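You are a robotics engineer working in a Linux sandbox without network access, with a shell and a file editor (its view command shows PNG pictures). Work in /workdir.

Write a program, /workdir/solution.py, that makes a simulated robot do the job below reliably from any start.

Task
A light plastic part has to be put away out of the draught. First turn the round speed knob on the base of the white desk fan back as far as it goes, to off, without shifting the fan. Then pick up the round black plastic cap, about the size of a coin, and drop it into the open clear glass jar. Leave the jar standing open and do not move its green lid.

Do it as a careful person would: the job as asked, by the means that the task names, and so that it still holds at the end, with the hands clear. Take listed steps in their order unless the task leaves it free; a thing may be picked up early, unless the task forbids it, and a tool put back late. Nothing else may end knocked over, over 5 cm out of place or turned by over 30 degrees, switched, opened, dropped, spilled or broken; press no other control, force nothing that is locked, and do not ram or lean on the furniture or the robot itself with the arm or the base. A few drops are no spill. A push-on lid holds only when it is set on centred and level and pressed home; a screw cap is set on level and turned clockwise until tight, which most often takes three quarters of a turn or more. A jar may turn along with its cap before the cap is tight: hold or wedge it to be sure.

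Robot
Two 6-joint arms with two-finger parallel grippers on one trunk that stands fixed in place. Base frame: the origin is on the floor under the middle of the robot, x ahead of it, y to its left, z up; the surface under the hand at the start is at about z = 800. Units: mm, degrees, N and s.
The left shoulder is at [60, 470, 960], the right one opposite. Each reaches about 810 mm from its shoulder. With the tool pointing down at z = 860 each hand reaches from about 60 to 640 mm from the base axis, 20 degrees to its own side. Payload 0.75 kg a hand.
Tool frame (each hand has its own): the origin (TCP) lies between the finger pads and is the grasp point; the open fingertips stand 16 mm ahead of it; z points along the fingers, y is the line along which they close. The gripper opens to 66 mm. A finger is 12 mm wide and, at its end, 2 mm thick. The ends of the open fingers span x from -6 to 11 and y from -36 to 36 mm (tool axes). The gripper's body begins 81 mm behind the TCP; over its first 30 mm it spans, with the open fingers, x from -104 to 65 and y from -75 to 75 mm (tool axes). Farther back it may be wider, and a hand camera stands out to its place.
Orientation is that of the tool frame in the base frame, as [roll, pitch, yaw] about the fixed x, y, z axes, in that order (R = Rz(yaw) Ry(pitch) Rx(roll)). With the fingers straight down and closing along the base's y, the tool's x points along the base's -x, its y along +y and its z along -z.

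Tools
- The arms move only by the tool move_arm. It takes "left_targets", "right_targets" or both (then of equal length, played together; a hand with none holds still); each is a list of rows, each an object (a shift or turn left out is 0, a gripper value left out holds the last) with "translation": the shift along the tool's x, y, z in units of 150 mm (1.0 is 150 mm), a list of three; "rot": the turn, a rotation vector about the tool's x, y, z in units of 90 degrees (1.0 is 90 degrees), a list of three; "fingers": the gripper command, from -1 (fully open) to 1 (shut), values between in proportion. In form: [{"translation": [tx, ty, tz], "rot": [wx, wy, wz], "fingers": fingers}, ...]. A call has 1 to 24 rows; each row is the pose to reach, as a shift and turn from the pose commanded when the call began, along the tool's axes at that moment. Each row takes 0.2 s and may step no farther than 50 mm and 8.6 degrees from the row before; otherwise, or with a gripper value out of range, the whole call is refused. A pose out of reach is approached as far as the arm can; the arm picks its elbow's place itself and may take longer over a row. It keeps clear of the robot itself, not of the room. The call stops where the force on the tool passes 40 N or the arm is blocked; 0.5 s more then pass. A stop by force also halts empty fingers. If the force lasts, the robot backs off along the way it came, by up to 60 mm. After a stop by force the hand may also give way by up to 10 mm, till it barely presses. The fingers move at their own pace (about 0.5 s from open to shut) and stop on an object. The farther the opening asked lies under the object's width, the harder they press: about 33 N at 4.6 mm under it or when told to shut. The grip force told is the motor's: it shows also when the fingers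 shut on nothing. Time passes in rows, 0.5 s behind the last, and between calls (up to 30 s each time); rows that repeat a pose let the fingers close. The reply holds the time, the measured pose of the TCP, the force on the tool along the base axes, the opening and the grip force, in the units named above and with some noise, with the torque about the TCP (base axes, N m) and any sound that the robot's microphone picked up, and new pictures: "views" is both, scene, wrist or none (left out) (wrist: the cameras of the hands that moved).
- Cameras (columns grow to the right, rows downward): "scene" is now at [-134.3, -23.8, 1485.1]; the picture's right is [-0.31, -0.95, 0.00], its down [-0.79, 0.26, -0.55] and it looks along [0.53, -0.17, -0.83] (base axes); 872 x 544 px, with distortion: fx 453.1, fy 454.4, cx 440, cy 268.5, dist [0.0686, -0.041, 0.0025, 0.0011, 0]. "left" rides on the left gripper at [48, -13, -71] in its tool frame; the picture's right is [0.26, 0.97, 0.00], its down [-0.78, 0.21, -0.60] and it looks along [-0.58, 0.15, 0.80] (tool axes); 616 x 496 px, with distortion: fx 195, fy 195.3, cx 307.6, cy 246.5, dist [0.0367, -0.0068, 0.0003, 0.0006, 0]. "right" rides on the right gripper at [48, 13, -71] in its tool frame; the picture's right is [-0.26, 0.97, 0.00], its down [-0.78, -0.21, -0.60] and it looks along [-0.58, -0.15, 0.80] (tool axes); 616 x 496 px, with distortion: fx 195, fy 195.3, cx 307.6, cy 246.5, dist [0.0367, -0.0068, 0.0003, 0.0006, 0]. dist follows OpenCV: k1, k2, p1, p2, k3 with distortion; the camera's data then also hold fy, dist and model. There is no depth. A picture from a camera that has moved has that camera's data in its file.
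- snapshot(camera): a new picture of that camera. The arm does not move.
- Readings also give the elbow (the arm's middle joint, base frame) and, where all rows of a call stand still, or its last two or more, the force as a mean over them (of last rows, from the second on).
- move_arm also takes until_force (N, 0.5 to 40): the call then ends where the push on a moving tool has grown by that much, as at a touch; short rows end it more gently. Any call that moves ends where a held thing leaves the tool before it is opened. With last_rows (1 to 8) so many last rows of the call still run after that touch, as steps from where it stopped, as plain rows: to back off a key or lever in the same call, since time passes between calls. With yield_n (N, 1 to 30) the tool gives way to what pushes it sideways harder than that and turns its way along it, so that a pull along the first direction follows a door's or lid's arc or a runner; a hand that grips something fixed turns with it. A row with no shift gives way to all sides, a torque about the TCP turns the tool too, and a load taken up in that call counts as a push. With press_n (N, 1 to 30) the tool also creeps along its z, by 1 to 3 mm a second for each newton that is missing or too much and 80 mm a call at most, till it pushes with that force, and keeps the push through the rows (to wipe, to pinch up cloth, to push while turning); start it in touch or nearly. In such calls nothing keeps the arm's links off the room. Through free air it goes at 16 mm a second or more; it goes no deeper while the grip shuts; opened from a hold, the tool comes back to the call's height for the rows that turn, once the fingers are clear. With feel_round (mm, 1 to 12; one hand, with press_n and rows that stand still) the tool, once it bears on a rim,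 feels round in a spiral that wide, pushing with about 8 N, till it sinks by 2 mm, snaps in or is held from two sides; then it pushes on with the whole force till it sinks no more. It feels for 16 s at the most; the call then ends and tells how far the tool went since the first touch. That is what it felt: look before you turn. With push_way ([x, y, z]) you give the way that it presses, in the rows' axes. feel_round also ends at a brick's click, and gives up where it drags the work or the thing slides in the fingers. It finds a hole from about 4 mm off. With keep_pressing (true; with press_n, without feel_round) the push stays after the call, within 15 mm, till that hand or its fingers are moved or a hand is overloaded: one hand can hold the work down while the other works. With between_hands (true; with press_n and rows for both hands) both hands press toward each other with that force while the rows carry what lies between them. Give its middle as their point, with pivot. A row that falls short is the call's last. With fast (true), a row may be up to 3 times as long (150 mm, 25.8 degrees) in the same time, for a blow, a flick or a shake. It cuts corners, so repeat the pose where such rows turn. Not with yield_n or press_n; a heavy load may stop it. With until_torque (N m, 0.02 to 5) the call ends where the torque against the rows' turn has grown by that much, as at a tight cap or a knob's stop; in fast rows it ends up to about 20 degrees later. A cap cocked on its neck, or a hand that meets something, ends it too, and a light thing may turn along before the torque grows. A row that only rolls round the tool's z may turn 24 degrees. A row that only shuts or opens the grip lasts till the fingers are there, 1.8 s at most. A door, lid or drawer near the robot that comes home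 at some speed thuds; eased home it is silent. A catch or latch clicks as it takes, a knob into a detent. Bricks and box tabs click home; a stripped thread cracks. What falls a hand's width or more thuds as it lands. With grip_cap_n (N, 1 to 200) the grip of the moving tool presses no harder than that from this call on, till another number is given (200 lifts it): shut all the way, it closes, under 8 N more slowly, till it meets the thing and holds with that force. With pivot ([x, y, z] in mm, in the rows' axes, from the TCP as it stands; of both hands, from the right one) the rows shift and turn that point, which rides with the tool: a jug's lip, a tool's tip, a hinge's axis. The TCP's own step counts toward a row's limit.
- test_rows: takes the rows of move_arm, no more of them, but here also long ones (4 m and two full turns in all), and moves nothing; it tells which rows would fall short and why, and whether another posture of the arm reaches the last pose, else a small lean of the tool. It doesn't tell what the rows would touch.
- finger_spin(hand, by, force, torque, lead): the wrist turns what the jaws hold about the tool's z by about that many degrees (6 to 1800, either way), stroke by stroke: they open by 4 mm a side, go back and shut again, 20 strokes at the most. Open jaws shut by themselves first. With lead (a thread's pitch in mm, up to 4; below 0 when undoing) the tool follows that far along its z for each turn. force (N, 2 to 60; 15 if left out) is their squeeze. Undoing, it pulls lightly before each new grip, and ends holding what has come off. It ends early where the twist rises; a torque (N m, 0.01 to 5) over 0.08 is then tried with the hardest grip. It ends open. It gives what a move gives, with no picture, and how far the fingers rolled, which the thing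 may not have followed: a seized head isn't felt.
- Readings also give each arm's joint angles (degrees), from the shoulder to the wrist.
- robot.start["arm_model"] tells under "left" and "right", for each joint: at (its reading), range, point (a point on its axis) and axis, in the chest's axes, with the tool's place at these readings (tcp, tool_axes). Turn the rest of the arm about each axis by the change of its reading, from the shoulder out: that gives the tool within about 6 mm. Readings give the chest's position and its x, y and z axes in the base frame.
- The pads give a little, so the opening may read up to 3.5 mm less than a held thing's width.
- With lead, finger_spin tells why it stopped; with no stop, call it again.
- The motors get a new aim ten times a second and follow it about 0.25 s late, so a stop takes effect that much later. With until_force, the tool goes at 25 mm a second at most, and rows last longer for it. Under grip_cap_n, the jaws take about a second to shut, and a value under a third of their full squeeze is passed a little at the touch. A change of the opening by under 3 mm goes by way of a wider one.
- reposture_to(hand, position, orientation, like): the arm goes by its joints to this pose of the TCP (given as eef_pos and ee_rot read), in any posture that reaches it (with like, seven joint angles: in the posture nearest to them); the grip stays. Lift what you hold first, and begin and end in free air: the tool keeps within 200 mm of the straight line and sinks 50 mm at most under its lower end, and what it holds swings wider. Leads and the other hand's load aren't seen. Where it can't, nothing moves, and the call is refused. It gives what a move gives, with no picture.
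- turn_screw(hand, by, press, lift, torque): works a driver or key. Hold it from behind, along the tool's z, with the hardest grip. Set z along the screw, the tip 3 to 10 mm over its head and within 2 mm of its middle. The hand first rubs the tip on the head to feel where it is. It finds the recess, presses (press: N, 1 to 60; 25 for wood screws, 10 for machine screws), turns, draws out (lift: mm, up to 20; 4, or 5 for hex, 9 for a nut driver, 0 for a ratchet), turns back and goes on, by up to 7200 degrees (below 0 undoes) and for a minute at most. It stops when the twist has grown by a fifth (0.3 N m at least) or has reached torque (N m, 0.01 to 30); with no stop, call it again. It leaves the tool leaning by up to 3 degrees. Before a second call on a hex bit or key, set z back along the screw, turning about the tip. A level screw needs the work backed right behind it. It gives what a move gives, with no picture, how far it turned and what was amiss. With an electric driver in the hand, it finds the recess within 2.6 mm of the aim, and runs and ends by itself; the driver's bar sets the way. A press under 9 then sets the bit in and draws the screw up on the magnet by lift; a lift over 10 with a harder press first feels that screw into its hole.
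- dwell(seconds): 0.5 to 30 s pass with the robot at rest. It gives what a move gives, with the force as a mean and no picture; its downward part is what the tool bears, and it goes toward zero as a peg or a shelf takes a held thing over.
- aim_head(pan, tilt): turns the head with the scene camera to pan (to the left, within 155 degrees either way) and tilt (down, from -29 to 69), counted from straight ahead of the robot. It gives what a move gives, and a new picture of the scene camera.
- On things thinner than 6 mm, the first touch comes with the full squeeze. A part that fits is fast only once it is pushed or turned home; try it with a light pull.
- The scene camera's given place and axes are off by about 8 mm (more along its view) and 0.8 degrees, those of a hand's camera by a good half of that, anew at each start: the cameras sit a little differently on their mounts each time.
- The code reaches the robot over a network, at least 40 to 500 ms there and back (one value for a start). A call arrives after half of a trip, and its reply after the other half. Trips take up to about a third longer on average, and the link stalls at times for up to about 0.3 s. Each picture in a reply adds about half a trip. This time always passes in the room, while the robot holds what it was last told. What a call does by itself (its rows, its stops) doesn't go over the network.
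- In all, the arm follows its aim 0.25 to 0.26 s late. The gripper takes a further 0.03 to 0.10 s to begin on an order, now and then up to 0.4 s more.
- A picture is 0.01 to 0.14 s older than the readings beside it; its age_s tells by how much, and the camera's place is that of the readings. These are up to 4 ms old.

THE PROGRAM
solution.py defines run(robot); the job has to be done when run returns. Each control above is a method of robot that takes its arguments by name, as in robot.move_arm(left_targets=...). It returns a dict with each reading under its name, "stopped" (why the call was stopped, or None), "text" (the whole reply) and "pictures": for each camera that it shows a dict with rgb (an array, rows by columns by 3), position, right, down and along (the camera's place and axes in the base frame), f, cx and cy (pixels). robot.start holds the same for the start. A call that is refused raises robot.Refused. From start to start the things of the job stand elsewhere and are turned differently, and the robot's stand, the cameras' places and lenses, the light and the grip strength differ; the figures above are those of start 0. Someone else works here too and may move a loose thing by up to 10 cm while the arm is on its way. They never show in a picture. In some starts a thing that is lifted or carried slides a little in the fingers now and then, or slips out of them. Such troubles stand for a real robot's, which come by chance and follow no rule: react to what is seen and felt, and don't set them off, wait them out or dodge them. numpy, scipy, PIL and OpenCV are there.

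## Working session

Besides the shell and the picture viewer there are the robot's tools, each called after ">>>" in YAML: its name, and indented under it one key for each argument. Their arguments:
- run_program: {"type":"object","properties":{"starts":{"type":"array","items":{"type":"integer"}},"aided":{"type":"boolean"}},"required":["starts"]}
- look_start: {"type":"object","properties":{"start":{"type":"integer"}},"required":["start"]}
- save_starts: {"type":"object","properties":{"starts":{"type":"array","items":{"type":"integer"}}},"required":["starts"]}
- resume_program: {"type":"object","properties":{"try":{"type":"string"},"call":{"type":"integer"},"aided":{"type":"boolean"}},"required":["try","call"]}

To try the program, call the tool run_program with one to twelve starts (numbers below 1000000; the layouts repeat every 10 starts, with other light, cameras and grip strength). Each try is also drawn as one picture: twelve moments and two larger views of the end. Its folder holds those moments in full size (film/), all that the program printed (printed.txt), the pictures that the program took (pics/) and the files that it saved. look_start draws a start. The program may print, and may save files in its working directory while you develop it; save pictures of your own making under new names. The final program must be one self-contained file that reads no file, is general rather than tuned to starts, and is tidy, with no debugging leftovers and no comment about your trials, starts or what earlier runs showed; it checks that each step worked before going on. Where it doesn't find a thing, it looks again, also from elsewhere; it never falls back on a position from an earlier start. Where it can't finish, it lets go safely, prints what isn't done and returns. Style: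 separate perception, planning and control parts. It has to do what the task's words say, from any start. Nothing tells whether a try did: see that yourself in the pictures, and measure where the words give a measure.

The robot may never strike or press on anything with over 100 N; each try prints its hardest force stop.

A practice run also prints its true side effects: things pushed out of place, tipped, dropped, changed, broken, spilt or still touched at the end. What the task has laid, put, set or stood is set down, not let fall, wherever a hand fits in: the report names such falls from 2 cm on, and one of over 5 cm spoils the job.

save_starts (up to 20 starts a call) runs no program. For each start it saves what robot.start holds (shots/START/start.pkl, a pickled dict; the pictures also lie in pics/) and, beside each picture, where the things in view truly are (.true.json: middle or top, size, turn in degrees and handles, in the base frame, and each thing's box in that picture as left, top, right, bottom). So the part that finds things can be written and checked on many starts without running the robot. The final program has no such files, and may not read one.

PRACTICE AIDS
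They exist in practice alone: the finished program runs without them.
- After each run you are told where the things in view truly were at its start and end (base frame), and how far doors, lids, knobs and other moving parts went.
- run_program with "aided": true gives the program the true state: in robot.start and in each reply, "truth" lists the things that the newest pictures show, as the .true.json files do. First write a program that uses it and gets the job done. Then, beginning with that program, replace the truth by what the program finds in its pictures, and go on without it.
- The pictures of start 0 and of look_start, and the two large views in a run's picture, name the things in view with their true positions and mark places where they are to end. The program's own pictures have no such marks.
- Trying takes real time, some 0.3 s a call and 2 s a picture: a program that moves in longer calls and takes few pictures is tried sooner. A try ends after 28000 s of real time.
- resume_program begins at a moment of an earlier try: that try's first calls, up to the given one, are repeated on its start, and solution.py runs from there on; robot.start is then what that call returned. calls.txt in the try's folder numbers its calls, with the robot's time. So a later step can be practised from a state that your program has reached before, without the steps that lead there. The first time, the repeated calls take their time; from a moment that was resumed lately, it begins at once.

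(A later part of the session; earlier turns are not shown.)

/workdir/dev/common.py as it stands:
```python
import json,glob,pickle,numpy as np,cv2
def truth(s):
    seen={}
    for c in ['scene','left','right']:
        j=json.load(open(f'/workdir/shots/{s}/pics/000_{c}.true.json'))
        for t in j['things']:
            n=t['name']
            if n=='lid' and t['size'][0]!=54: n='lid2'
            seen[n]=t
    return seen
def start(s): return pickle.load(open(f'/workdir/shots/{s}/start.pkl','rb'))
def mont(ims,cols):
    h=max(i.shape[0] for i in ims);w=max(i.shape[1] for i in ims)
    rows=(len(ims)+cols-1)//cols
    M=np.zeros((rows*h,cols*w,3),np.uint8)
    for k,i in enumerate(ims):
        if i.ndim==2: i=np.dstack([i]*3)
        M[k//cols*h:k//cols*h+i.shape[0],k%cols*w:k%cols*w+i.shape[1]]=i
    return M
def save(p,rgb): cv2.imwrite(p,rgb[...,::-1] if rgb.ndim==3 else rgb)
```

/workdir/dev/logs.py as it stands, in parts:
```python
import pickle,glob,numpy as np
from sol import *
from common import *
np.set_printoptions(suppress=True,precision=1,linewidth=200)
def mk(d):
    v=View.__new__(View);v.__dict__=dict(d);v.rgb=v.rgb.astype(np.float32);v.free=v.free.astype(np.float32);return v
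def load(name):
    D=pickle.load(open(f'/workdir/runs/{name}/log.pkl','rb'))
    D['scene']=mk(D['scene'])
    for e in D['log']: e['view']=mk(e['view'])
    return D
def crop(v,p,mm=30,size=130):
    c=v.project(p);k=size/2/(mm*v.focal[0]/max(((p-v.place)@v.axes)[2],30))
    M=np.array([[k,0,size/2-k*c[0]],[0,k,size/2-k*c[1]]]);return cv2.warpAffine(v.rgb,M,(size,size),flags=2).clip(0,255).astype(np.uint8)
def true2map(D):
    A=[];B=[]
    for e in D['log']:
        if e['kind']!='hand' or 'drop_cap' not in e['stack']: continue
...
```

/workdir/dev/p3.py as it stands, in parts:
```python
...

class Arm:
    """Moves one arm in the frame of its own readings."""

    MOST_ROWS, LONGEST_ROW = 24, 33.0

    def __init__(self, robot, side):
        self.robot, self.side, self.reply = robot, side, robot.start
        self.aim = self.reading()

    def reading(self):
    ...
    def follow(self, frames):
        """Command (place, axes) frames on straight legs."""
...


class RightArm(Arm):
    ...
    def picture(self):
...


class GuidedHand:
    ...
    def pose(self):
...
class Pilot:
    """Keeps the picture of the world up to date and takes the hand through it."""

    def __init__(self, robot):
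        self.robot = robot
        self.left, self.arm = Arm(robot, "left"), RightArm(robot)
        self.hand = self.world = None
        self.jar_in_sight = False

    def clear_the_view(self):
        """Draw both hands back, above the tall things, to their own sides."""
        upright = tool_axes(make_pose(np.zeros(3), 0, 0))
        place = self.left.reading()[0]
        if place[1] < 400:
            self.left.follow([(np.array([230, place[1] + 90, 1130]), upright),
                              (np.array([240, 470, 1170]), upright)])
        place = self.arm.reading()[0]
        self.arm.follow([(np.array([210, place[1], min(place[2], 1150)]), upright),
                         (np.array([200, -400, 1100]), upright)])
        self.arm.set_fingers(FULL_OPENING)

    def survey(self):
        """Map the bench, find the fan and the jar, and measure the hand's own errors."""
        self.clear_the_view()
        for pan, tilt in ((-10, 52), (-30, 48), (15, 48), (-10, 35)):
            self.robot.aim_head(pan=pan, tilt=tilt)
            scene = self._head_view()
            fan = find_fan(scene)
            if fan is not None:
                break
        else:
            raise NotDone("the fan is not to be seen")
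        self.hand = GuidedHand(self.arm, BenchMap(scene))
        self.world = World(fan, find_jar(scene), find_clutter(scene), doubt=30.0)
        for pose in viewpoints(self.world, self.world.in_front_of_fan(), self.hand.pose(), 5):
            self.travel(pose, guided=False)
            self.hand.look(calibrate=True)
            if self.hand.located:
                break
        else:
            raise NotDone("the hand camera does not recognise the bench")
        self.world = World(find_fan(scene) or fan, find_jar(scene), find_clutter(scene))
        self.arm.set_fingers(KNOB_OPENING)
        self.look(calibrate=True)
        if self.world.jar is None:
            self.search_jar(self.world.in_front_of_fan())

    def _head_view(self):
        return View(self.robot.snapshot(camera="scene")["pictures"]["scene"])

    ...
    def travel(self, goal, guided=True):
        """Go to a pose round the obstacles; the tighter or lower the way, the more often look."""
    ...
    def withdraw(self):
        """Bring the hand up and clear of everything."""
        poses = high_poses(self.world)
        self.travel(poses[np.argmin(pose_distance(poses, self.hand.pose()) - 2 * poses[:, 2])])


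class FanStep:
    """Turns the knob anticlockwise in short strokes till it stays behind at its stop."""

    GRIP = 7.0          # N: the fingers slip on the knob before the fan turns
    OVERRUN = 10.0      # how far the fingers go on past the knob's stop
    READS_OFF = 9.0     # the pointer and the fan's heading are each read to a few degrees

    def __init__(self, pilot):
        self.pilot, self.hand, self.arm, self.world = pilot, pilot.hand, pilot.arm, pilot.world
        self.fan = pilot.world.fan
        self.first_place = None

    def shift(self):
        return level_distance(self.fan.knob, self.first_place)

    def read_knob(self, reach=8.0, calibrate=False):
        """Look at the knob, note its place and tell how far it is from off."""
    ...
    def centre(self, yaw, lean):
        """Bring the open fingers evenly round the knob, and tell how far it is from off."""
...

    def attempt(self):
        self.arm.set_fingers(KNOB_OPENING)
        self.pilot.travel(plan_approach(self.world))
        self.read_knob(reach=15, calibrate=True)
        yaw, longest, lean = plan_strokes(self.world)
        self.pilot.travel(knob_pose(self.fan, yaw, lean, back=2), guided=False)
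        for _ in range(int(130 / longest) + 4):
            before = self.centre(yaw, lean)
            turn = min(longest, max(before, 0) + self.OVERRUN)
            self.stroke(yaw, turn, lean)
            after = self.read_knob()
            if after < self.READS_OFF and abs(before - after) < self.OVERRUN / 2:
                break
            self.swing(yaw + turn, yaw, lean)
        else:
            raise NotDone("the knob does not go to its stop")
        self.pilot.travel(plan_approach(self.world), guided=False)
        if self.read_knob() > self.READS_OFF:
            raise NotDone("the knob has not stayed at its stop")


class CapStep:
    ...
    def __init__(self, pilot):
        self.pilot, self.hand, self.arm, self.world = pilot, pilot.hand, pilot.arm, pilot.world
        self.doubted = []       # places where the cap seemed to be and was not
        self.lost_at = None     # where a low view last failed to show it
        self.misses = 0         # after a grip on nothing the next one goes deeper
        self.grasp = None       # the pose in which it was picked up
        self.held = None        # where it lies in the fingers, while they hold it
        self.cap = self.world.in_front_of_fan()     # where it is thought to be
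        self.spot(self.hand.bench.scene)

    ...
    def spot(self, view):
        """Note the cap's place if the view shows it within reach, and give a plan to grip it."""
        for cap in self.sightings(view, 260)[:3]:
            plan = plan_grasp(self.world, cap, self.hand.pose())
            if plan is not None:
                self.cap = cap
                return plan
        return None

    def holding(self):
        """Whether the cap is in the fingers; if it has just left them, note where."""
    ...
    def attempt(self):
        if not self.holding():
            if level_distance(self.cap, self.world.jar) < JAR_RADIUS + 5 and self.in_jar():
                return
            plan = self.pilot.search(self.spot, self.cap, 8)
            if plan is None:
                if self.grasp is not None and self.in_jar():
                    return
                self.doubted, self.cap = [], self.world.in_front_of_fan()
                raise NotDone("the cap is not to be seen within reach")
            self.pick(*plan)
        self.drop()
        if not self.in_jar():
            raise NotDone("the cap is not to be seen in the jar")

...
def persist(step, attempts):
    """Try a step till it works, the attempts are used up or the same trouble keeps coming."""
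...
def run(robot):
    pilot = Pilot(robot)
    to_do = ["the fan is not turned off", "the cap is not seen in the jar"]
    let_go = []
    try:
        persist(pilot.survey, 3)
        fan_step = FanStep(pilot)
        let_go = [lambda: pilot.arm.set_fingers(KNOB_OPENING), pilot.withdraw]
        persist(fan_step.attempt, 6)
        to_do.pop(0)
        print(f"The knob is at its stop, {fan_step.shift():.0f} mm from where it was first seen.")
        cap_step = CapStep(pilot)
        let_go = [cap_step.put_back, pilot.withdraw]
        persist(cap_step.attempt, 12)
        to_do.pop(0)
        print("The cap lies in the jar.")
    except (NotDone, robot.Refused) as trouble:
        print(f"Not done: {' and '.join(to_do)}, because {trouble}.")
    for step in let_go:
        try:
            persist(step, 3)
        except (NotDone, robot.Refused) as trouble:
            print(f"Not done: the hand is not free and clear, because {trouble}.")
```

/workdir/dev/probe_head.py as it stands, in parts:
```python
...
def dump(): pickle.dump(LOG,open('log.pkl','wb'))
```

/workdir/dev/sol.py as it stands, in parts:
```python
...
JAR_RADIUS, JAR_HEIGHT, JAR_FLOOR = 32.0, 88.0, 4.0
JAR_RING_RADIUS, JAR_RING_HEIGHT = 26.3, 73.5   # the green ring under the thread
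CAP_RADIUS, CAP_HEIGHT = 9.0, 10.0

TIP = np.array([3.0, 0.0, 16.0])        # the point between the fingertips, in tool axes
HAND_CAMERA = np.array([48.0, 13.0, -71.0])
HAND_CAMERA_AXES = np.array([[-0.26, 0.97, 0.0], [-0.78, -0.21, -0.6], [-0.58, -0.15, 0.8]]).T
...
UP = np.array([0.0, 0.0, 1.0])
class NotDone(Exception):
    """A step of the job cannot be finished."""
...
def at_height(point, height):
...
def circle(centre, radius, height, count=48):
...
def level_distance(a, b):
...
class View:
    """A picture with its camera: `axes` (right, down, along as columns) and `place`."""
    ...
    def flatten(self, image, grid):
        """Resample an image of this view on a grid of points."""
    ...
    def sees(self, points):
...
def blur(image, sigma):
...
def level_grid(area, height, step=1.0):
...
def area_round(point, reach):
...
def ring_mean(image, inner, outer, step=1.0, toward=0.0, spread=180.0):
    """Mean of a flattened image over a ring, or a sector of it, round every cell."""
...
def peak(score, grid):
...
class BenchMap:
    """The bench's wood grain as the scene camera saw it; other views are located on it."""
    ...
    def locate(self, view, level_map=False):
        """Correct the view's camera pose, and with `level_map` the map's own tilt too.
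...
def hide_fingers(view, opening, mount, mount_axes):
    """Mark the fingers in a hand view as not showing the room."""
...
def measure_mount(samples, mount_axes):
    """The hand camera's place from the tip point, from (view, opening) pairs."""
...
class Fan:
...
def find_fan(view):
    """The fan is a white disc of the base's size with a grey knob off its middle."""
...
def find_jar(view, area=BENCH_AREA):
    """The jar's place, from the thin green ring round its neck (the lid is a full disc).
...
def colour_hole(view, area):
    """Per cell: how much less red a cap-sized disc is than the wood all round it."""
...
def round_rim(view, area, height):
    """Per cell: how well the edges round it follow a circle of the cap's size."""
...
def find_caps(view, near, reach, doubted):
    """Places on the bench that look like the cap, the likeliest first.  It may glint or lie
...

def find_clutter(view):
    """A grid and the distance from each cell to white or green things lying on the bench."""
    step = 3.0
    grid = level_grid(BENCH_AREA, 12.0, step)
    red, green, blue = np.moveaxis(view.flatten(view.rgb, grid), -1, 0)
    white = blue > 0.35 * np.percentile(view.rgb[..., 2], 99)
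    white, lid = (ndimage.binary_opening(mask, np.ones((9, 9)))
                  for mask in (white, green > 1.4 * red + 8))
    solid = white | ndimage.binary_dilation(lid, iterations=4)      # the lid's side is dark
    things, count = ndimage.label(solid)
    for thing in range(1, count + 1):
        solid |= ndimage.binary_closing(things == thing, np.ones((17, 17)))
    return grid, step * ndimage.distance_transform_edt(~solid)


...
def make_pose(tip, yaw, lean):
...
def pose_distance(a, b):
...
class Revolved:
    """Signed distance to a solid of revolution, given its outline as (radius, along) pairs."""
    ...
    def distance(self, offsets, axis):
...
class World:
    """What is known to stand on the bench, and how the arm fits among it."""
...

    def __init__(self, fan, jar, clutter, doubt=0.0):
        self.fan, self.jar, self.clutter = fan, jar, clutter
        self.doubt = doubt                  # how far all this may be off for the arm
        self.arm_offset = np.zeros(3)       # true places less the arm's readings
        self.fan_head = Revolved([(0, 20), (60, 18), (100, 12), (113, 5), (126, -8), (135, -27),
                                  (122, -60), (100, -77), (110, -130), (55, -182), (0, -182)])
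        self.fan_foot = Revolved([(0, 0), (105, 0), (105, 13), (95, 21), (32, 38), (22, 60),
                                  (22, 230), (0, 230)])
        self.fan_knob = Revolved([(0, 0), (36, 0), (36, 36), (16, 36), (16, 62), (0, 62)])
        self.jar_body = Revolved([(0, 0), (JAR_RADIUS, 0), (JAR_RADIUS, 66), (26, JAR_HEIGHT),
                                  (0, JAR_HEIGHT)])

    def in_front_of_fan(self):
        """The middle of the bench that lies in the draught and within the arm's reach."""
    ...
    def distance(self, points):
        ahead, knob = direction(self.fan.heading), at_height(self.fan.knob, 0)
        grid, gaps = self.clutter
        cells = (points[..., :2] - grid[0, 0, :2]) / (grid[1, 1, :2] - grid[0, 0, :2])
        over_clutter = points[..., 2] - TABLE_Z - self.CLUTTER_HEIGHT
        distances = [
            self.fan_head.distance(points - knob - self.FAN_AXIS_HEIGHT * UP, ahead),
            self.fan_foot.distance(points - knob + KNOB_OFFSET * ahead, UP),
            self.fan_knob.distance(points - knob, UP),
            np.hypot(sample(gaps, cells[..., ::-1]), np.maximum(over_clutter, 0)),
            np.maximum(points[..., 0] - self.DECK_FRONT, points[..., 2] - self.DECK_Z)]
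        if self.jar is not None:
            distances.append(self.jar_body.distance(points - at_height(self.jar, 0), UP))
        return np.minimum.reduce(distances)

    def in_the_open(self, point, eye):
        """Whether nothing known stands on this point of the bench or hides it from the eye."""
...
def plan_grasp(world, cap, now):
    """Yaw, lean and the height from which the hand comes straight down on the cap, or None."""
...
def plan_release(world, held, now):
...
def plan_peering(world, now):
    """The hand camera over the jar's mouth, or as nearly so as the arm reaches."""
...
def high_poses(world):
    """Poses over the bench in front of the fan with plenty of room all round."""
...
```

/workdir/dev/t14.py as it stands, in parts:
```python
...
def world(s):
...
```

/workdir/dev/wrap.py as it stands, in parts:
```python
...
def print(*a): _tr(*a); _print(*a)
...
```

View /tmp/a.png

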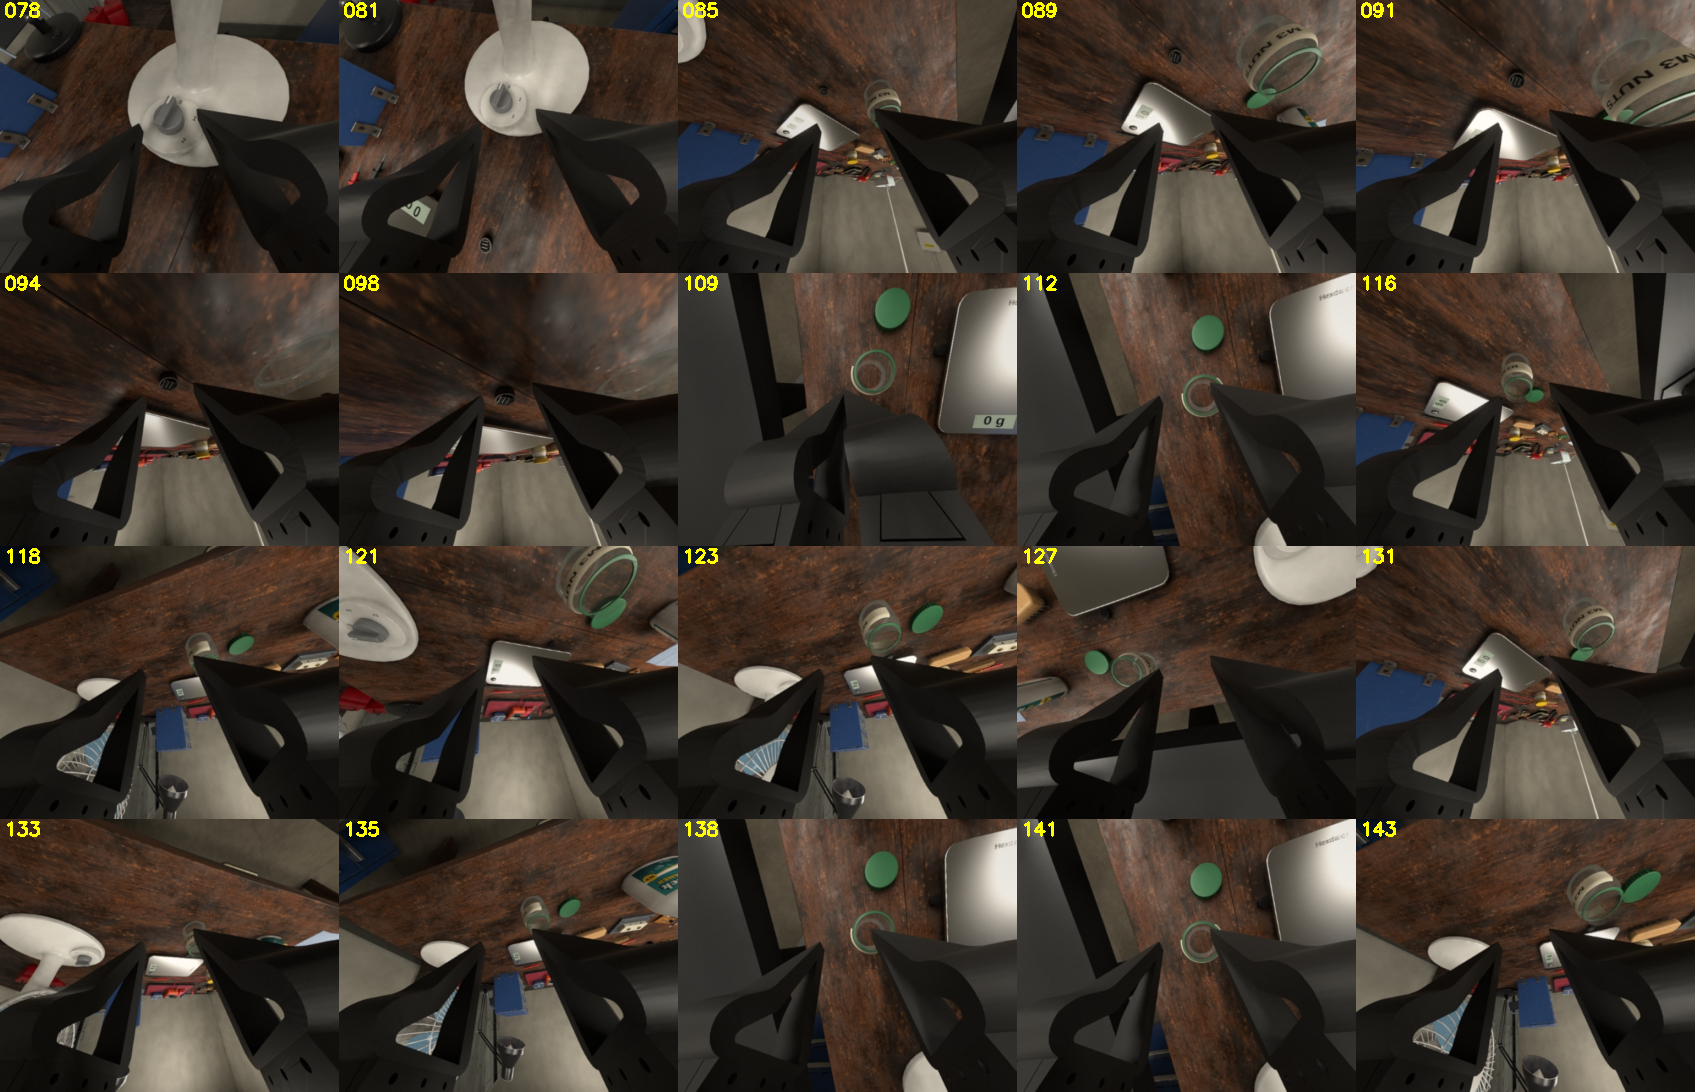

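```bash
cd /workdir/dev; cat > t44.py <<'E'
from logs import *
import glob,json
def pic(f):
    j=json.load(open(f[:-4]+'.json'));j['rgb']=cv2.imread(f)[...,::-1];return j
R='/workdir/runs/026_start107/pics/'
scene=View(pic(R+'006_scene.png'));B=BenchMap(scene)
v=View(pic(sorted(glob.glob(R+'*_right.png'))[1]));ma=Rotation.from_matrix(HAND_CAMERA_AXES).as_matrix()
mount=measure_mount([(v,66.)],ma);hide_fingers(v,66,mount,ma);print(B.locate(v,True),mount+TIP)
W=World(find_fan(scene),find_jar(scene),find_clutter(scene));print(W.fan,W.jar)
cap=np.array([516,116,805.])+np.append(W.jar[:2]-[397,79],0)
V=[];ims=[]
for f in sorted(glob.glob(R+'*_right.png'))[26:44]:
    v=View(pic(f));hide_fingers(v,44,mount,ma)
    ok=B.locate(v)
    if not ok: print(f[-13:],'unlocated');continue
    V.append(v)
    a=area_round(cap,30);h=colour_hole(v,a);r=round_rim(v,a,9.5);l=(h+r)[22:39,22:39];k=np.unravel_index(l.argmax(),l.shape)
    C=find_caps(v,W.jar,260,[])
    print(f[-13:],v.sees(cap[None]),'hole %.2f rim %.2f'%(h[22:39,22:39][k],r[22:39,22:39][k]),np.array(k)-8,[(c[:2],W.in_the_open(c,v.place)) for c in C[:3]])
    ims.append((255*(v.flatten(v.rgb,level_grid(area_round(cap,40),7,0.4))/255)**.6).astype(np.uint8))
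save('/tmp/a.png',mont(ims,6))
print(cap,W.distance(cap[None]))
now=make_pose(np.array([400,0,950.]),60,0)
for d in ((0,0),(-15,0),(-40,0),(0,-50),(0,-100),(0,-130)): print(d,plan_grasp(W,cap+[*d,0],now))
pickle.dump((W.__dict__['fan'].__dict__,W.jar,W.clutter,[v.__dict__ for v in V],cap),open('/tmp/s107.pkl','wb'))
E
python t44.py
```

```text
True [ 48.5  12.7 -67.5]
Fan(knob=array([ 527.2, -214.8,  848. ]), heading=92.70811608200188) [393.4  68.5 873.5]
112_right.png [ True] hole 0.80 rim 1.08 [1 0] [(array([363.4,  75.5]), np.False_), (array([513.4, 105.5]), np.True_), (array([390.4,  37.5]), np.False_)]
116_right.png [False] hole 0.25 rim 0.34 [ 0 -6] [(array([382.4,  46.5]), np.False_)]
118_right.png [False] hole -0.05 rim 0.28 [-7  8] [(array([384.4, 301.5]), np.True_)]
121_right.png [ True] hole 0.66 rim 0.97 [1 0] []
123_right.png [ True] hole 0.29 rim 2.01 [0 1] []
127_right.png [ True] hole 0.71 rim 1.48 [1 0] [(array([513.4, 105.5]), np.True_), (array([394.4,  85.5]), np.False_)]
131_right.png [ True] hole 0.63 rim 0.95 [1 0] []
133_right.png [ True] hole 0.28 rim 0.66 [-2 -2] []
135_right.png [False] hole 0.02 rim 0.30 [-7  2] [(array([383.4, 300.5]), np.True_)]
138_right.png [ True] hole 0.75 rim 0.86 [2 0] [(array([367.4,  77.5]), np.False_), (array([369.4,  57.5]), np.False_)]
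141_right.png [ True] hole 0.76 rim 1.03 [1 0] [(array([362.4,  75.5]), np.False_), (array([513.4, 105.5]), np.True_), (array([392.4,  36.5]), np.False_)]
143_right.png [ True] hole 0.27 rim 1.82 [ 1 -1] [(array([513.4, 104.5]), np.True_)]
146_right.png [ True] hole 0.48 rim 0.76 [3 1] []
148_right.png [ True] hole 0.03 rim 1.16 [-5 -8] []
151_right.png [ True] hole 0.55 rim 0.89 [2 0] []
153_right.png [False] hole 0.00 rim 0.05 [ 7 -8] []
156_right.png [ True] hole 0.76 rim 1.37 [1 0] [(array([513.4, 105.5]), np.True_)]
159_right.png [ True] hole -0.33 rim 1.86 [ 0 -2] [(array([409.4, 142.5]), np.False_), (array([415.4,  75.5]), np.False_)]
[512.4 105.5 805. ] [9.6]
(0, 0) None
(-15, 0) None
(-40, 0) None
(0, -50) None
(0, -100) (np.float64(16.42607951872919), np.float64(-30.0), 115.0)
(0, -130) (np.float64(14.559713668683223), np.float64(-35.0), 115.0)
```

View /tmp/a.png

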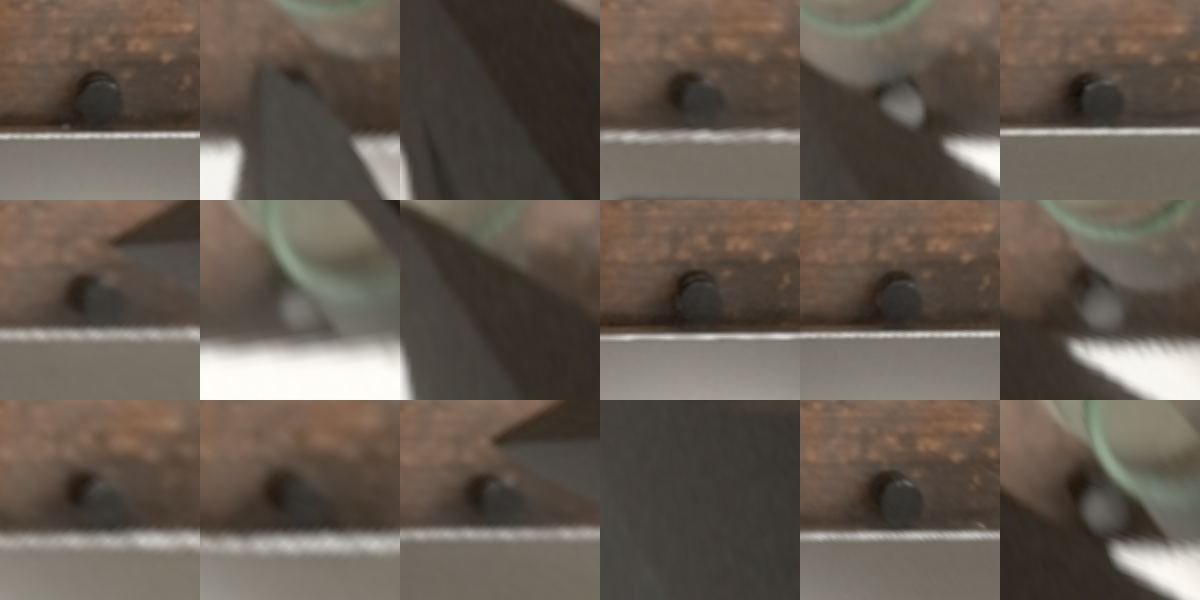

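```bash
cd /workdir/dev; cat > t45.py <<'E'
from logs import *
import sys,time
from multiprocessing import Pool
RUNS={7:'018_start7',3:'018_start43',1:'022_start71',0:'025_start60'}
def job(L):
    D=load(RUNS[L]);sc=D['scene']
    W=World(Fan(**D['fan']),find_jar(sc),find_clutter(sc))
    t=truth(L);cap=np.array(t['hinge cap']['centre'])+np.append(W.jar[:2]-t['nut jar']['centre'][:2],0)
    now=make_pose(np.array([400,0,950.]),60,0)
    im=(255*(sc.flatten(sc.rgb,level_grid((200,620,-300,360),0,1.))/255)**.7).astype(np.uint8)
    n=bad=0
    for x in range(235,600,20):
        for y in range(-120,300,20):
            p=np.array([x,y,805.])
            if W.distance(p[None])[0]<9 or level_distance(p,W.jar)>220: continue
            g=plan_grasp(W,p,now)
            cv2.circle(im,(y+300,x-200),4,(0,255,0) if g else (255,0,0),-1)
            if level_distance(p,cap)<100: n+=1;bad+=g is None
    cv2.circle(im,(int(cap[1])+300,int(cap[0])-200),100,(255,255,0),1)
    print(L,n,bad);return im[::-1,::-1]
with Pool(2) as P: save('/tmp/a.png',mont(P.map(job,list(RUNS)),2))
E
time OMP_NUM_THREADS=1 python t45.py
```

```text
real	2m27.211s
user	4m0.580s
sys	0m25.711s
```

View /tmp/a.png

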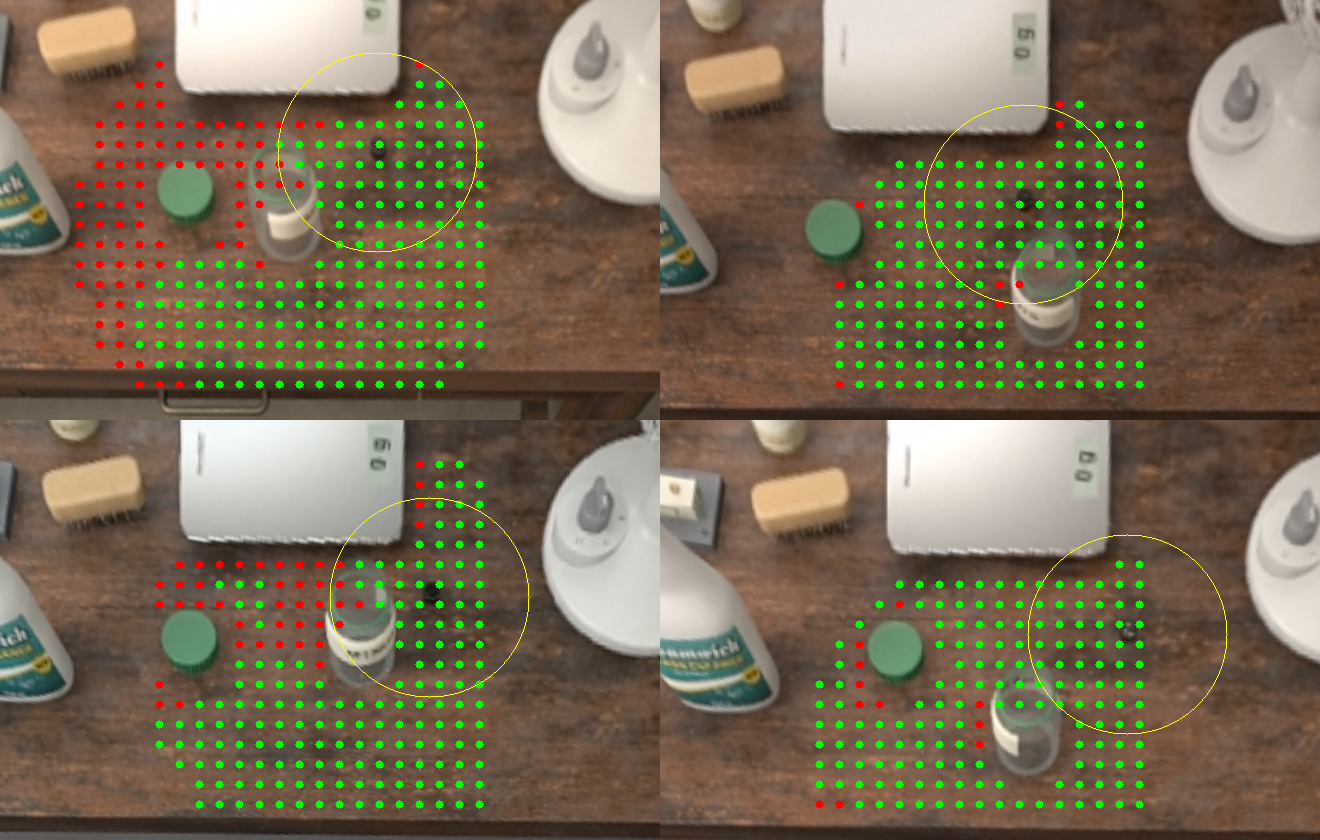

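```bash
cd /workdir/dev; cat > t46.py <<'E'
from logs import *
import glob,json
def pic(f):
    j=json.load(open(f[:-4]+'.json'));j['rgb']=cv2.imread(f)[...,::-1];return j
ims=[]
for f in ['026_start107/pics/006_scene.png','026_start85/pics/000_scene.png','026_start72/pics/000_scene.png','026_start73/pics/006_scene.png']:
    v=View(pic('/workdir/runs/'+f))
    r,g,b=np.moveaxis(blur(v.rgb,1),-1,0)
    m=(g>1.6*r+5)&(b>0.8*g)&(b<1.3*g)
    im=v.rgb.astype(np.uint8);im[m]=(255,0,255);ims.append(im)
save('/tmp/a.png',mont(ims,2))
print(open('/workdir/runs/026_start107/pics/000_left.json').read())
S=start(0);print({k:type(x).__name__ for k,x in S.items()});print({k:type(x).__name__ for k,x in S['pictures']['left'].items()})
E
python t46.py
```

```text
{"position": [232.6, 60.9, 1144.6], "right": [-0.2565, 0.9665, 0.0134], "down": [0.7798, 0.1988, 0.5937], "along": [0.5711, 0.1628, -0.8046], "f": 195.0, "cx": 307.6, "cy": 246.5, "fy": 195.3, "dist": [0.0367, -0.0068, 0.0003, 0.0006, 0], "model": "radial", "age_s": 0.034}
{'stopped': 'NoneType', 'text': 'str', 'time': 'float', 'left_eef_pos': 'list', 'left_ee_rot': 'list', 'left_wrist_force': 'list', 'left_ft_torque': 'list', 'left_grip_width': 'float', 'left_grip_force': 'float', 'left_joint angles': 'list', 'left_elbow': 'list', 'right_eef_pos': 'list', 'right_ee_rot': 'list', 'right_wrist_force': 'list', 'right_ft_torque': 'list', 'right_grip_width': 'float', 'right_grip_force': 'float', 'right_joint angles': 'list', 'right_elbow': 'list', 'chest position': 'list', 'chest axes': 'list', 'head pan, tilt': 'list', 'pictures': 'dict', 'arm_model': 'dict'}
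{'position': 'ndarray', 'right': 'ndarray', 'down': 'ndarray', 'along': 'ndarray', 'f': 'float', 'cx': 'float', 'cy': 'float', 'fy': 'float', 'dist': 'ndarray', 'model': 'str', 'age_s': 'float', 'rgb': 'ndarray'}
```

View /tmp/a.png

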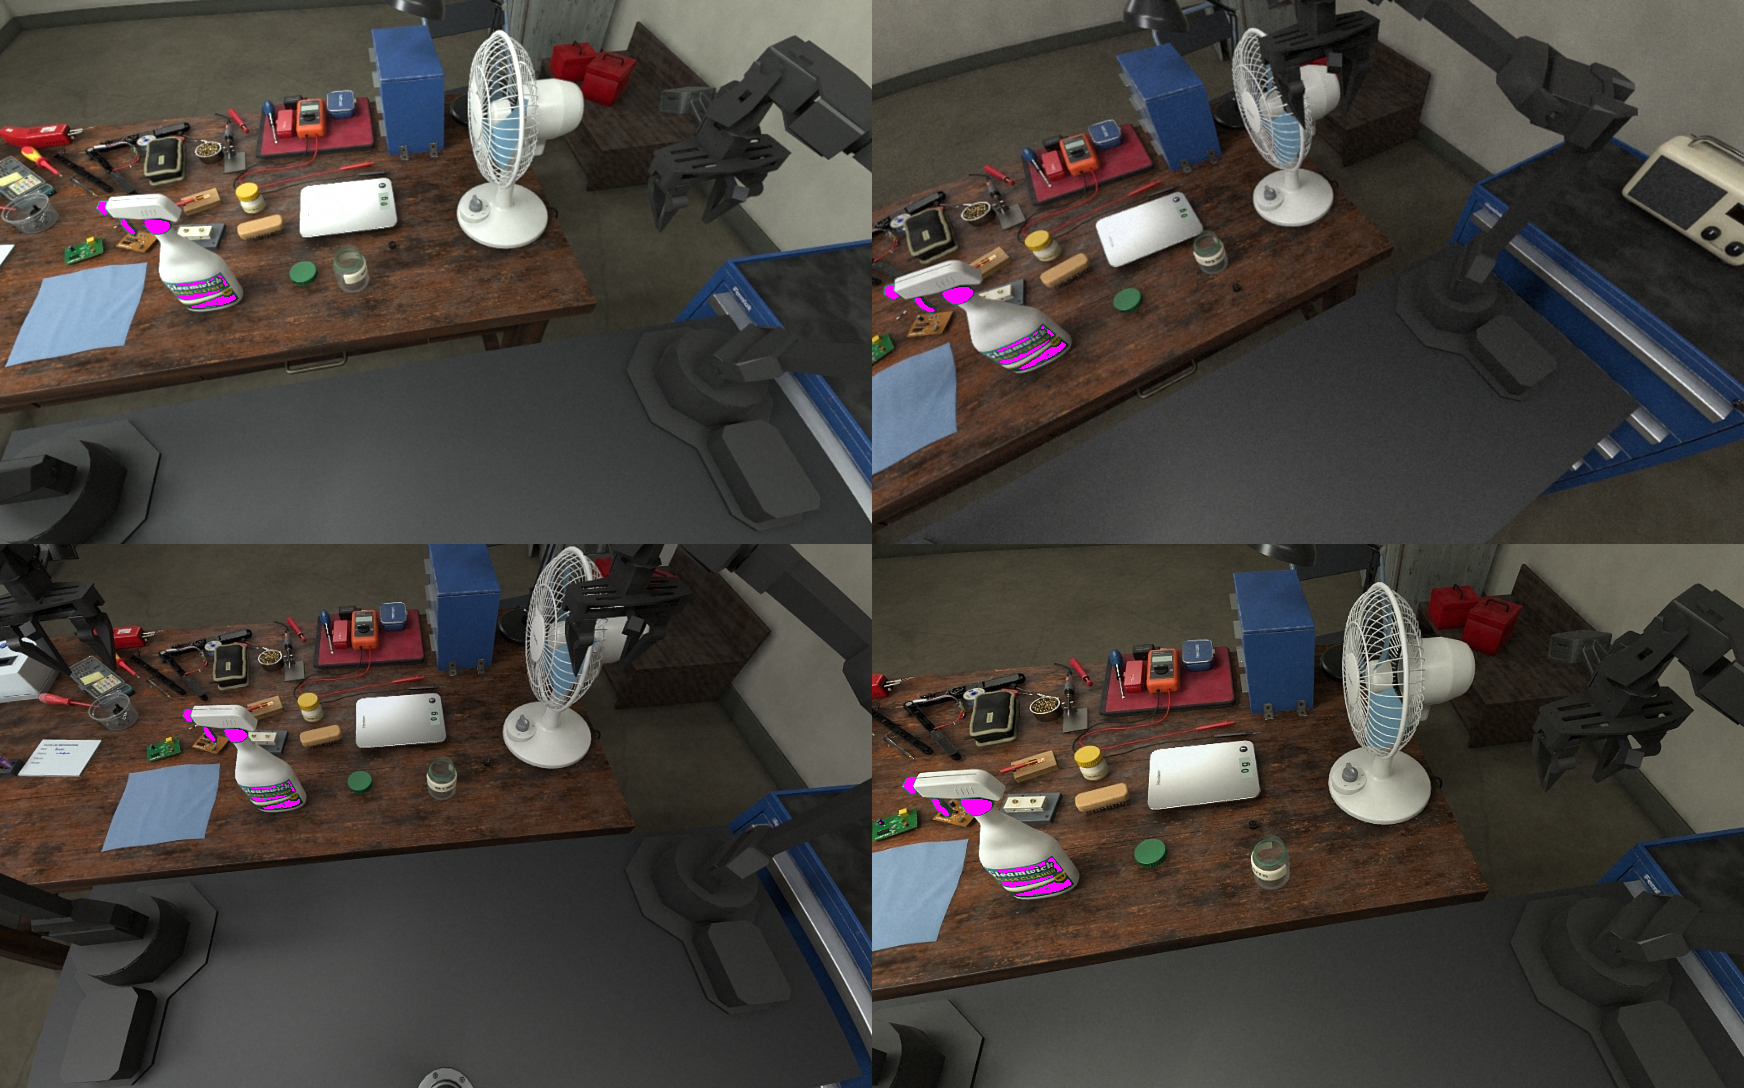

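```bash
cd /workdir/dev; cat > t47.py <<'E'
from logs import *
import glob,json
def pic(f):
    j=json.load(open(f[:-4]+'.json'));j['rgb']=cv2.imread(f)[...,::-1];return j
K={0:(480,-260),1:(480,-210),2:(480,-260),3:(480,-210),4:(480,-260),5:(530,-310),6:(480,-210),7:(530,-210),8:(530,-260),9:(480,-260)}
def fb(view):
    red,green,blue=np.moveaxis(blur(view.rgb,1.0),-1,0)
    teal=((green>1.5*red+5)&(blue>0.75*green)&(blue<1.3*green))*view.free
    A=(150,760,-560,560)
    label,collar=(ring_mean(view.flatten(teal,level_grid(A,h,4.)),0,r,4.) for r,h in ((45,35),(20,220)))
    return peak(label*collar,level_grid(A,0,4.))
seen=set()
for d in sorted(glob.glob('/workdir/runs/0[0-9][0-9]_start*')):
    n=d.split('/')[-1];s=int(n.split('start')[1])
    if int(n[:3])<9 or s in seen: continue
    F=sorted(glob.glob(d+'/pics/*_scene.png'))
    if len(F)<3: continue
    seen.add(s)
    p,sc=fb(View(pic(F[2])))
    print(s,p[:2]-K[s%10]-[-130,562],round(sc,2),end='; ')
E
python t47.py
```

```text
20 [-20.  -6.] 0.18; 22 [-4.  6.] 0.16; 23 [0. 0.] 0.19; 24 [-4. -6.] 0.17; 25 [-6.  0.] 0.07; 26 [24.  8.] 0.24; 28 [  2. -10.] 0.2; 30 [-12. -10.] 0.17; 32 [ 0. -2.] 0.19; 35 [-26.   0.] 0.23; 36 [ -8. -12.] 0.18; 38 [2. 2.] 0.17; 31 [-4. 16.] 0.17; 33 [-24. -24.] 0.17; 34 [-12.  18.] 0.17; 39 [-4.  6.] 0.14; 41 [-8.  0.] 0.19; 45 [ -6. -12.] 0.22; 40 [12.  2.] 0.16; 42 [-12.   6.] 0.2; 43 [12.  8.] 0.11; 44 [-32. -10.] 0.15; 46 [-4.  8.] 0.21; 48 [-6.  2.] 0.18; 49 [-12.   6.] 0.13; 55 [-18. -20.] 0.15; 7 [2. 0.] 0.14; 50 [-12.  -2.] 0.16; 52 [ -8. -10.] 0.14; 53 [-4.  8.] 0.14; 54 [-12. -14.] 0.13; 56 [-4.  8.] 0.15; 57 [-14. -12.] 0.13; 58 [-30.  -6.] 0.16; 59 [-24.   2.] 0.14; 61 [4. 0.] 0.16; 65 [-22.  -8.] 0.19; 71 [ 24. -12.] 0.21; 60 [ 4. -2.] 0.13; 62 [-32.  -2.] 0.11; 63 [-12.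  16.] 0.11; 64 [-12. -26.] 0.15; 66 [-20. -12.] 0.19; 68 [ 6. 10.] 0.22; 69 [-16. -18.] 0.15; 70 [-4.  2.] 0.18; 75 [ -6. -12.] 0.12; 77 [-2.  0.] 0.17; 81 [ -4. -12.] 0.13; 105 [-34. -20.] 0.18; 107 [ -6. -16.] 0.2; 72 [-20. -18.] 0.16; 73 [-24.   4.] 0.19; 74 [-12.  -2.] 0.16; 76 [-8.  8.] 0.2; 78 [-6.  6.] 0.15; 79 [0. 2.] 0.15; 85 [-10.   0.] 0.17; 
```

```bash
cd /workdir/dev; mkdir -p bak026; cp p1.py p2.py p3.py bak026/; python - <<'E'
def edit(f,pairs):
    s=open(f).read()
    for a,b in pairs:
        assert s.count(a)==1,(f,a,s.count(a))
        s=s.replace(a,b)
    open(f,'w').write(s)
edit('p1.py',[
('''CAP_RADIUS, CAP_HEIGHT = 9.0, 10.0
''','''CAP_RADIUS, CAP_HEIGHT = 9.0, 10.0
BOTTLE_LABEL, BOTTLE_COLLAR = (45.0, 35.0), (20.0, 220.0)   # radius, height over the bench
'''),
('''def find_clutter(view):''','''# ---- other things on the bench ------------------------------------------------------

def find_bottle(view):
    """The place of the tall spray bottle, where a teal collar shows over a teal label, or None."""
    red, green, blue = np.moveaxis(blur(view.rgb, 1.0), -1, 0)
    teal = ((green > 1.5 * red + 5) & (blue > 0.75 * green) & (blue < 1.3 * green)) * view.free
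    area, step = (150, 760, -560, 560), 4.0
    label, collar = (ring_mean(view.flatten(teal, level_grid(area, height, step)), 0, radius, step)
                     for radius, height in (BOTTLE_LABEL, BOTTLE_COLLAR))
    bottle, score = peak(label * collar, level_grid(area, 0.0, step))
    return bottle if score > 0.03 else None


def find_clutter(view):'''),
])
edit('p2.py',[
('''    def __init__(self, fan, jar, clutter, doubt=0.0):
        self.fan, self.jar, self.clutter = fan, jar, clutter
''','''    def __init__(self, fan, jar, bottle, clutter, doubt=0.0):
        self.fan, self.jar, self.bottle, self.clutter = fan, jar, bottle, clutter
'''),
('''                                  (0, JAR_HEIGHT)])
''','''                                  (0, JAR_HEIGHT)])
        self.bottle_body = Revolved([(0, 0), (70, 0), (70, 275), (0, 275)])
'''),
('''        if self.jar is not None:
            distances.append(self.jar_body.distance(points - at_height(self.jar, 0), UP))
''','''        for place, body in ((self.jar, self.jar_body), (self.bottle, self.bottle_body)):
            if place is not None:
                distances.append(body.distance(points - at_height(place, 0), UP))
'''),
])
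edit('p3.py',[
('''class Arm:
''','''class Mirror:
    """The robot as a mirror shows it, so that the right arm's code can work the left arm."""

    FLIP = np.array([1.0, -1.0, 1.0])
    OTHER = {"left": "right", "right": "left", "scene": "scene"}

    def __init__(self, robot):
        self.robot = robot
        self.start = self._reply(robot.dwell(seconds=0.5))

    def _picture(self, picture):
        rgb = np.ascontiguousarray(np.fliplr(picture["rgb"]))
        return dict(picture, rgb=rgb, cx=rgb.shape[1] - 1 - picture["cx"],
                    dist=np.multiply(picture.get("dist", 0.0), [1, 1, 1, -1, 1]),
                    position=self.FLIP * picture["position"], right=-self.FLIP * picture["right"],
                    down=self.FLIP * picture["down"], along=self.FLIP * picture["along"])

    def _reply(self, reply):
        pictures = reply.get("pictures") or {}
        image = dict(reply, pictures={self.OTHER[c]: self._picture(pictures[c]) for c in pictures})
        for side in ("left", "right"):
            for name, signs in (("eef_pos", self.FLIP), ("ee_rot", -self.FLIP), ("grip_width", 1)):
                if f"{side}_{name}" in reply:
                    image[f"{self.OTHER[side]}_{name}"] = signs * reply[f"{side}_{name}"]
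        return image

    def move_arm(self, left_targets=None, right_targets=None, **options):
        for side, rows in (("right", left_targets), ("left", right_targets)):
            if rows:
                options[f"{side}_targets"] = [
                    dict(row, translation=(self.FLIP * row["translation"]).tolist(),
                         rot=(-self.FLIP * row["rot"]).tolist()) for row in rows]
        return self._reply(self.robot.move_arm(**options))

    def aim_head(self, pan, tilt):
        return self._reply(self.robot.aim_head(pan=-pan, tilt=tilt))

    def snapshot(self, camera):
        return self._reply(self.robot.snapshot(camera=self.OTHER[camera]))


class Arm:
'''),
('''    """Keeps the picture of the world up to date and takes the hand through it."""

''','''    """Keeps the picture of the world up to date and takes the hand through it."""

    REST = np.array([200.0, -400.0, 1100.0])    # out of the head's view and the other arm's way

'''),
("if place[1] < 400:","if place[1] < 370:"),
('''        self.arm.follow([(np.array([210, place[1], min(place[2], 1150)]), upright),
                         (np.array([200, -400, 1100]), upright)])
''','''        self.arm.follow([(np.array([210, place[1], min(place[2], 1150)]), upright),
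                         (self.REST, upright)])
'''),
('''        self.world = World(fan, find_jar(scene), find_clutter(scene), doubt=30.0)
''','''        self._map_things(scene, fan, doubt=30.0)
'''),
('''        self.world = World(find_fan(scene) or fan, find_jar(scene), find_clutter(scene))
''','''        self._map_things(scene, find_fan(scene) or fan)
'''),
('''    def _head_view(self):''','''    def _map_things(self, scene, fan, doubt=0.0):
        self.world = World(fan, find_jar(scene), find_bottle(scene), find_clutter(scene), doubt)

    def _head_view(self):'''),
('''        self.travel(poses[np.argmin(pose_distance(poses, self.hand.pose()) - 2 * poses[:, 2])])
''','''        self.travel(poses[np.argmin(pose_distance(poses, self.hand.pose()) - 2 * poses[:, 2])])

    def hand_over(self):
        """Take this arm to its rest, and give a pilot that is ready to work with the other."""
        self.travel(make_pose(self.REST, 0, 0), guided=False)
        other = Pilot(Mirror(self.robot))
        try:
            persist(other.survey, 3)
        except NotDone:
            other.clear_the_view()
            raise
        return other
'''),
('''    def __init__(self, pilot):
        self.pilot, self.hand, self.arm, self.world = pilot, pilot.hand, pilot.arm, pilot.world
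        self.doubted = []       # places where the cap seemed to be and was not
''','''    def __init__(self, pilot):
        self.begin(pilot, pilot.world.in_front_of_fan())

    def begin(self, pilot, cap):
        self.pilot, self.hand, self.arm, self.world = pilot, pilot.hand, pilot.arm, pilot.world
        self.cap = cap          # where the cap is thought to be
        self.doubted = []       # places where it seemed to be and was not
        self.beyond = []        # places where it showed, but where this arm cannot grip it
'''),
('''        self.cap = self.world.in_front_of_fan()     # where it is thought to be
''',''),
('''                self.cap = cap
                return plan
        return None
''','''                self.cap = cap
                return plan
            self.beyond.append(cap)
        return None
'''),
('''    def attempt(self):
        if not self.holding():
''','''    def start_afresh(self):
        """After a search in vain: change arms if two views agree on a place beyond this one."""
        views = [np.sum(level_distance(self.beyond, place) < 8) for place in self.beyond]
        if max(views, default=0) > 1:
            self.begin(self.pilot.hand_over(), Mirror.FLIP * self.beyond[np.argmax(views)])
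            raise NotDone("the cap lay out of the working arm's reach")
        self.doubted, self.cap = [], self.world.in_front_of_fan()
        raise NotDone("the cap is not to be seen within reach")

    def attempt(self):
        if not self.holding():
'''),
('''                    return
                self.doubted, self.cap = [], self.world.in_front_of_fan()
                raise NotDone("the cap is not to be seen within reach")
''','''                    return
                self.start_afresh()
'''),
("let_go = [cap_step.put_back, pilot.withdraw]","let_go = [cap_step.put_back, lambda: cap_step.pilot.withdraw()]"),
])
E
./mk.sh; awk 'length>100' sol.py; grep -n "" ../runs/026_start107/calls.txt | sed -n '88,104p' | tr '\n' ';'
cat > t48.py <<'E'
from logs import *
from multiprocessing import Pool
RUNS={7:'018_start7',3:'018_start43',1:'022_start71',5:'025_start75'}
F=np.array([1,-1,1.])
def mir(v):
    return View(Mirror._picture(Mirror.__new__(Mirror),dict(rgb=v.rgb,f=v.focal[0],fy=v.focal[1],cx=v.centre[0],cy=v.centre[1],dist=v.distortion,position=v.place,right=v.axes[:,0],down=v.axes[:,1],along=v.axes[:,2])))
def job(L):
    D=load(RUNS[L]);sc=D['scene'];ms=mir(sc)
    W,M=(World(find_fan(s),find_jar(s),find_bottle(s),find_clutter(s)) for s in (sc,ms))
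    M.doubt=30;h=len(high_poses(M));M.doubt=0
    print(L,W.fan,M.fan,W.jar,M.jar,W.bottle,M.bottle,h,len(high_poses(M)),flush=True)
    now=make_pose(np.array([400,0,950.]),60,0)
    im=(255*(sc.flatten(sc.rgb,level_grid((200,620,-300,360),0,1.))/255)**.7).astype(np.uint8)
    for x in range(235,600,20):
        for y in range(-120,300,20):
            p=np.array([x,y,805.])
            if W.distance(p[None])[0]<7 or level_distance(p,W.jar)>220: continue
            c=(0,255,0) if plan_grasp(W,p,now) else (0,200,255) if plan_grasp(M,p*F,now) else (255,0,0)
            cv2.circle(im,(y+300,x-200),4,c,-1)
    for f in (lambda:plan_release(M,np.zeros(3),now),lambda:plan_peering(M,now)):
        try: print(L,f(),flush=True)
        except NotDone as e: print(L,e,flush=True)
    return im[::-1,::-1]
with Pool(2) as P: save('/tmp/a.png',mont(P.map(job,list(RUNS)),2))
E
time OMP_NUM_THREADS=1 python t48.py
```

```text
88:88 160.5 s snapshot;89:89 165.1 s move_arm;90:90 166.2 s move_arm;91:91 169.4 s move_arm;92:92 170.2 s move_arm;93:93 172.5 s move_arm;94:94 179.7 s move_arm;95:95 181.9 s move_arm;96:96 182.9 s move_arm;97:97 185.1 s move_arm;98:98 186.4 s move_arm;99:99 187.3 s move_arm;100:100 196.1 s move_arm;101:101 198.8 s move_arm;102:102 199.7 s move_arm;103:103 205.0 s move_arm;104:104 205.8 s move_arm;7 Fan(knob=array([ 518.4, -218.9,  848. ]), heading=91.86546263772125) Fan(knob=array([518.4, 219. , 848. ]), heading=-91.74894604455424) [385.1  70.4 873.5] [385.1 -70.6 873.5] [382. 336. 800.] [ 382. -336.  800.] 190 269
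3 Fan(knob=array([ 479.4, -209.1,  848. ]), heading=91.08257995857787) Fan(knob=array([479.3, 209.1, 848. ]), heading=-91.22883235881139) [301.5 -26.7 873.5] [301.5  26.9 873.5] [342. 352. 800.] [ 342. -352.  800.] 263 388
3 [301.5  26.9 895.   64.1 -10. ]
3 [315.9 -17.7 915.  -55.9   0. ]
1 Fan(knob=array([ 487.2, -222.8,  848. ]), heading=91.43063695815896) Fan(knob=array([487.3, 222.9, 848. ]), heading=-91.3118877825041) [379.5  -1.6 873.5] [379.5   1.7 873.5] [354. 332. 800.] [ 354. -332.  800.] 224 320
7 [385.1 -70.6 895.   58.4   0. ]
7 [ 420.8 -100.9  915.   -24.1    0. ]
5 Fan(knob=array([ 524.4, -307.8,  848. ]), heading=92.01474755282155) Fan(knob=array([524.4, 307.7, 848. ]), heading=-92.0981330341531) [ 428.2 -111.1  873.5] [428.2 111.2 873.5] [386. 240. 800.] [ 386. -240.  800.] 50 57
1 [379.5   1.7 895.   55.9 -15. ]
1 [369.2 -44.  915.  -86.6   0. ]
5 [428.2 111.2 895.   57.6 -45. ]
5 [416.4 141.4 915.  -92.4  45. ]
real	2m56.668s
user	4m57.198s
sys	0m28.698s
```

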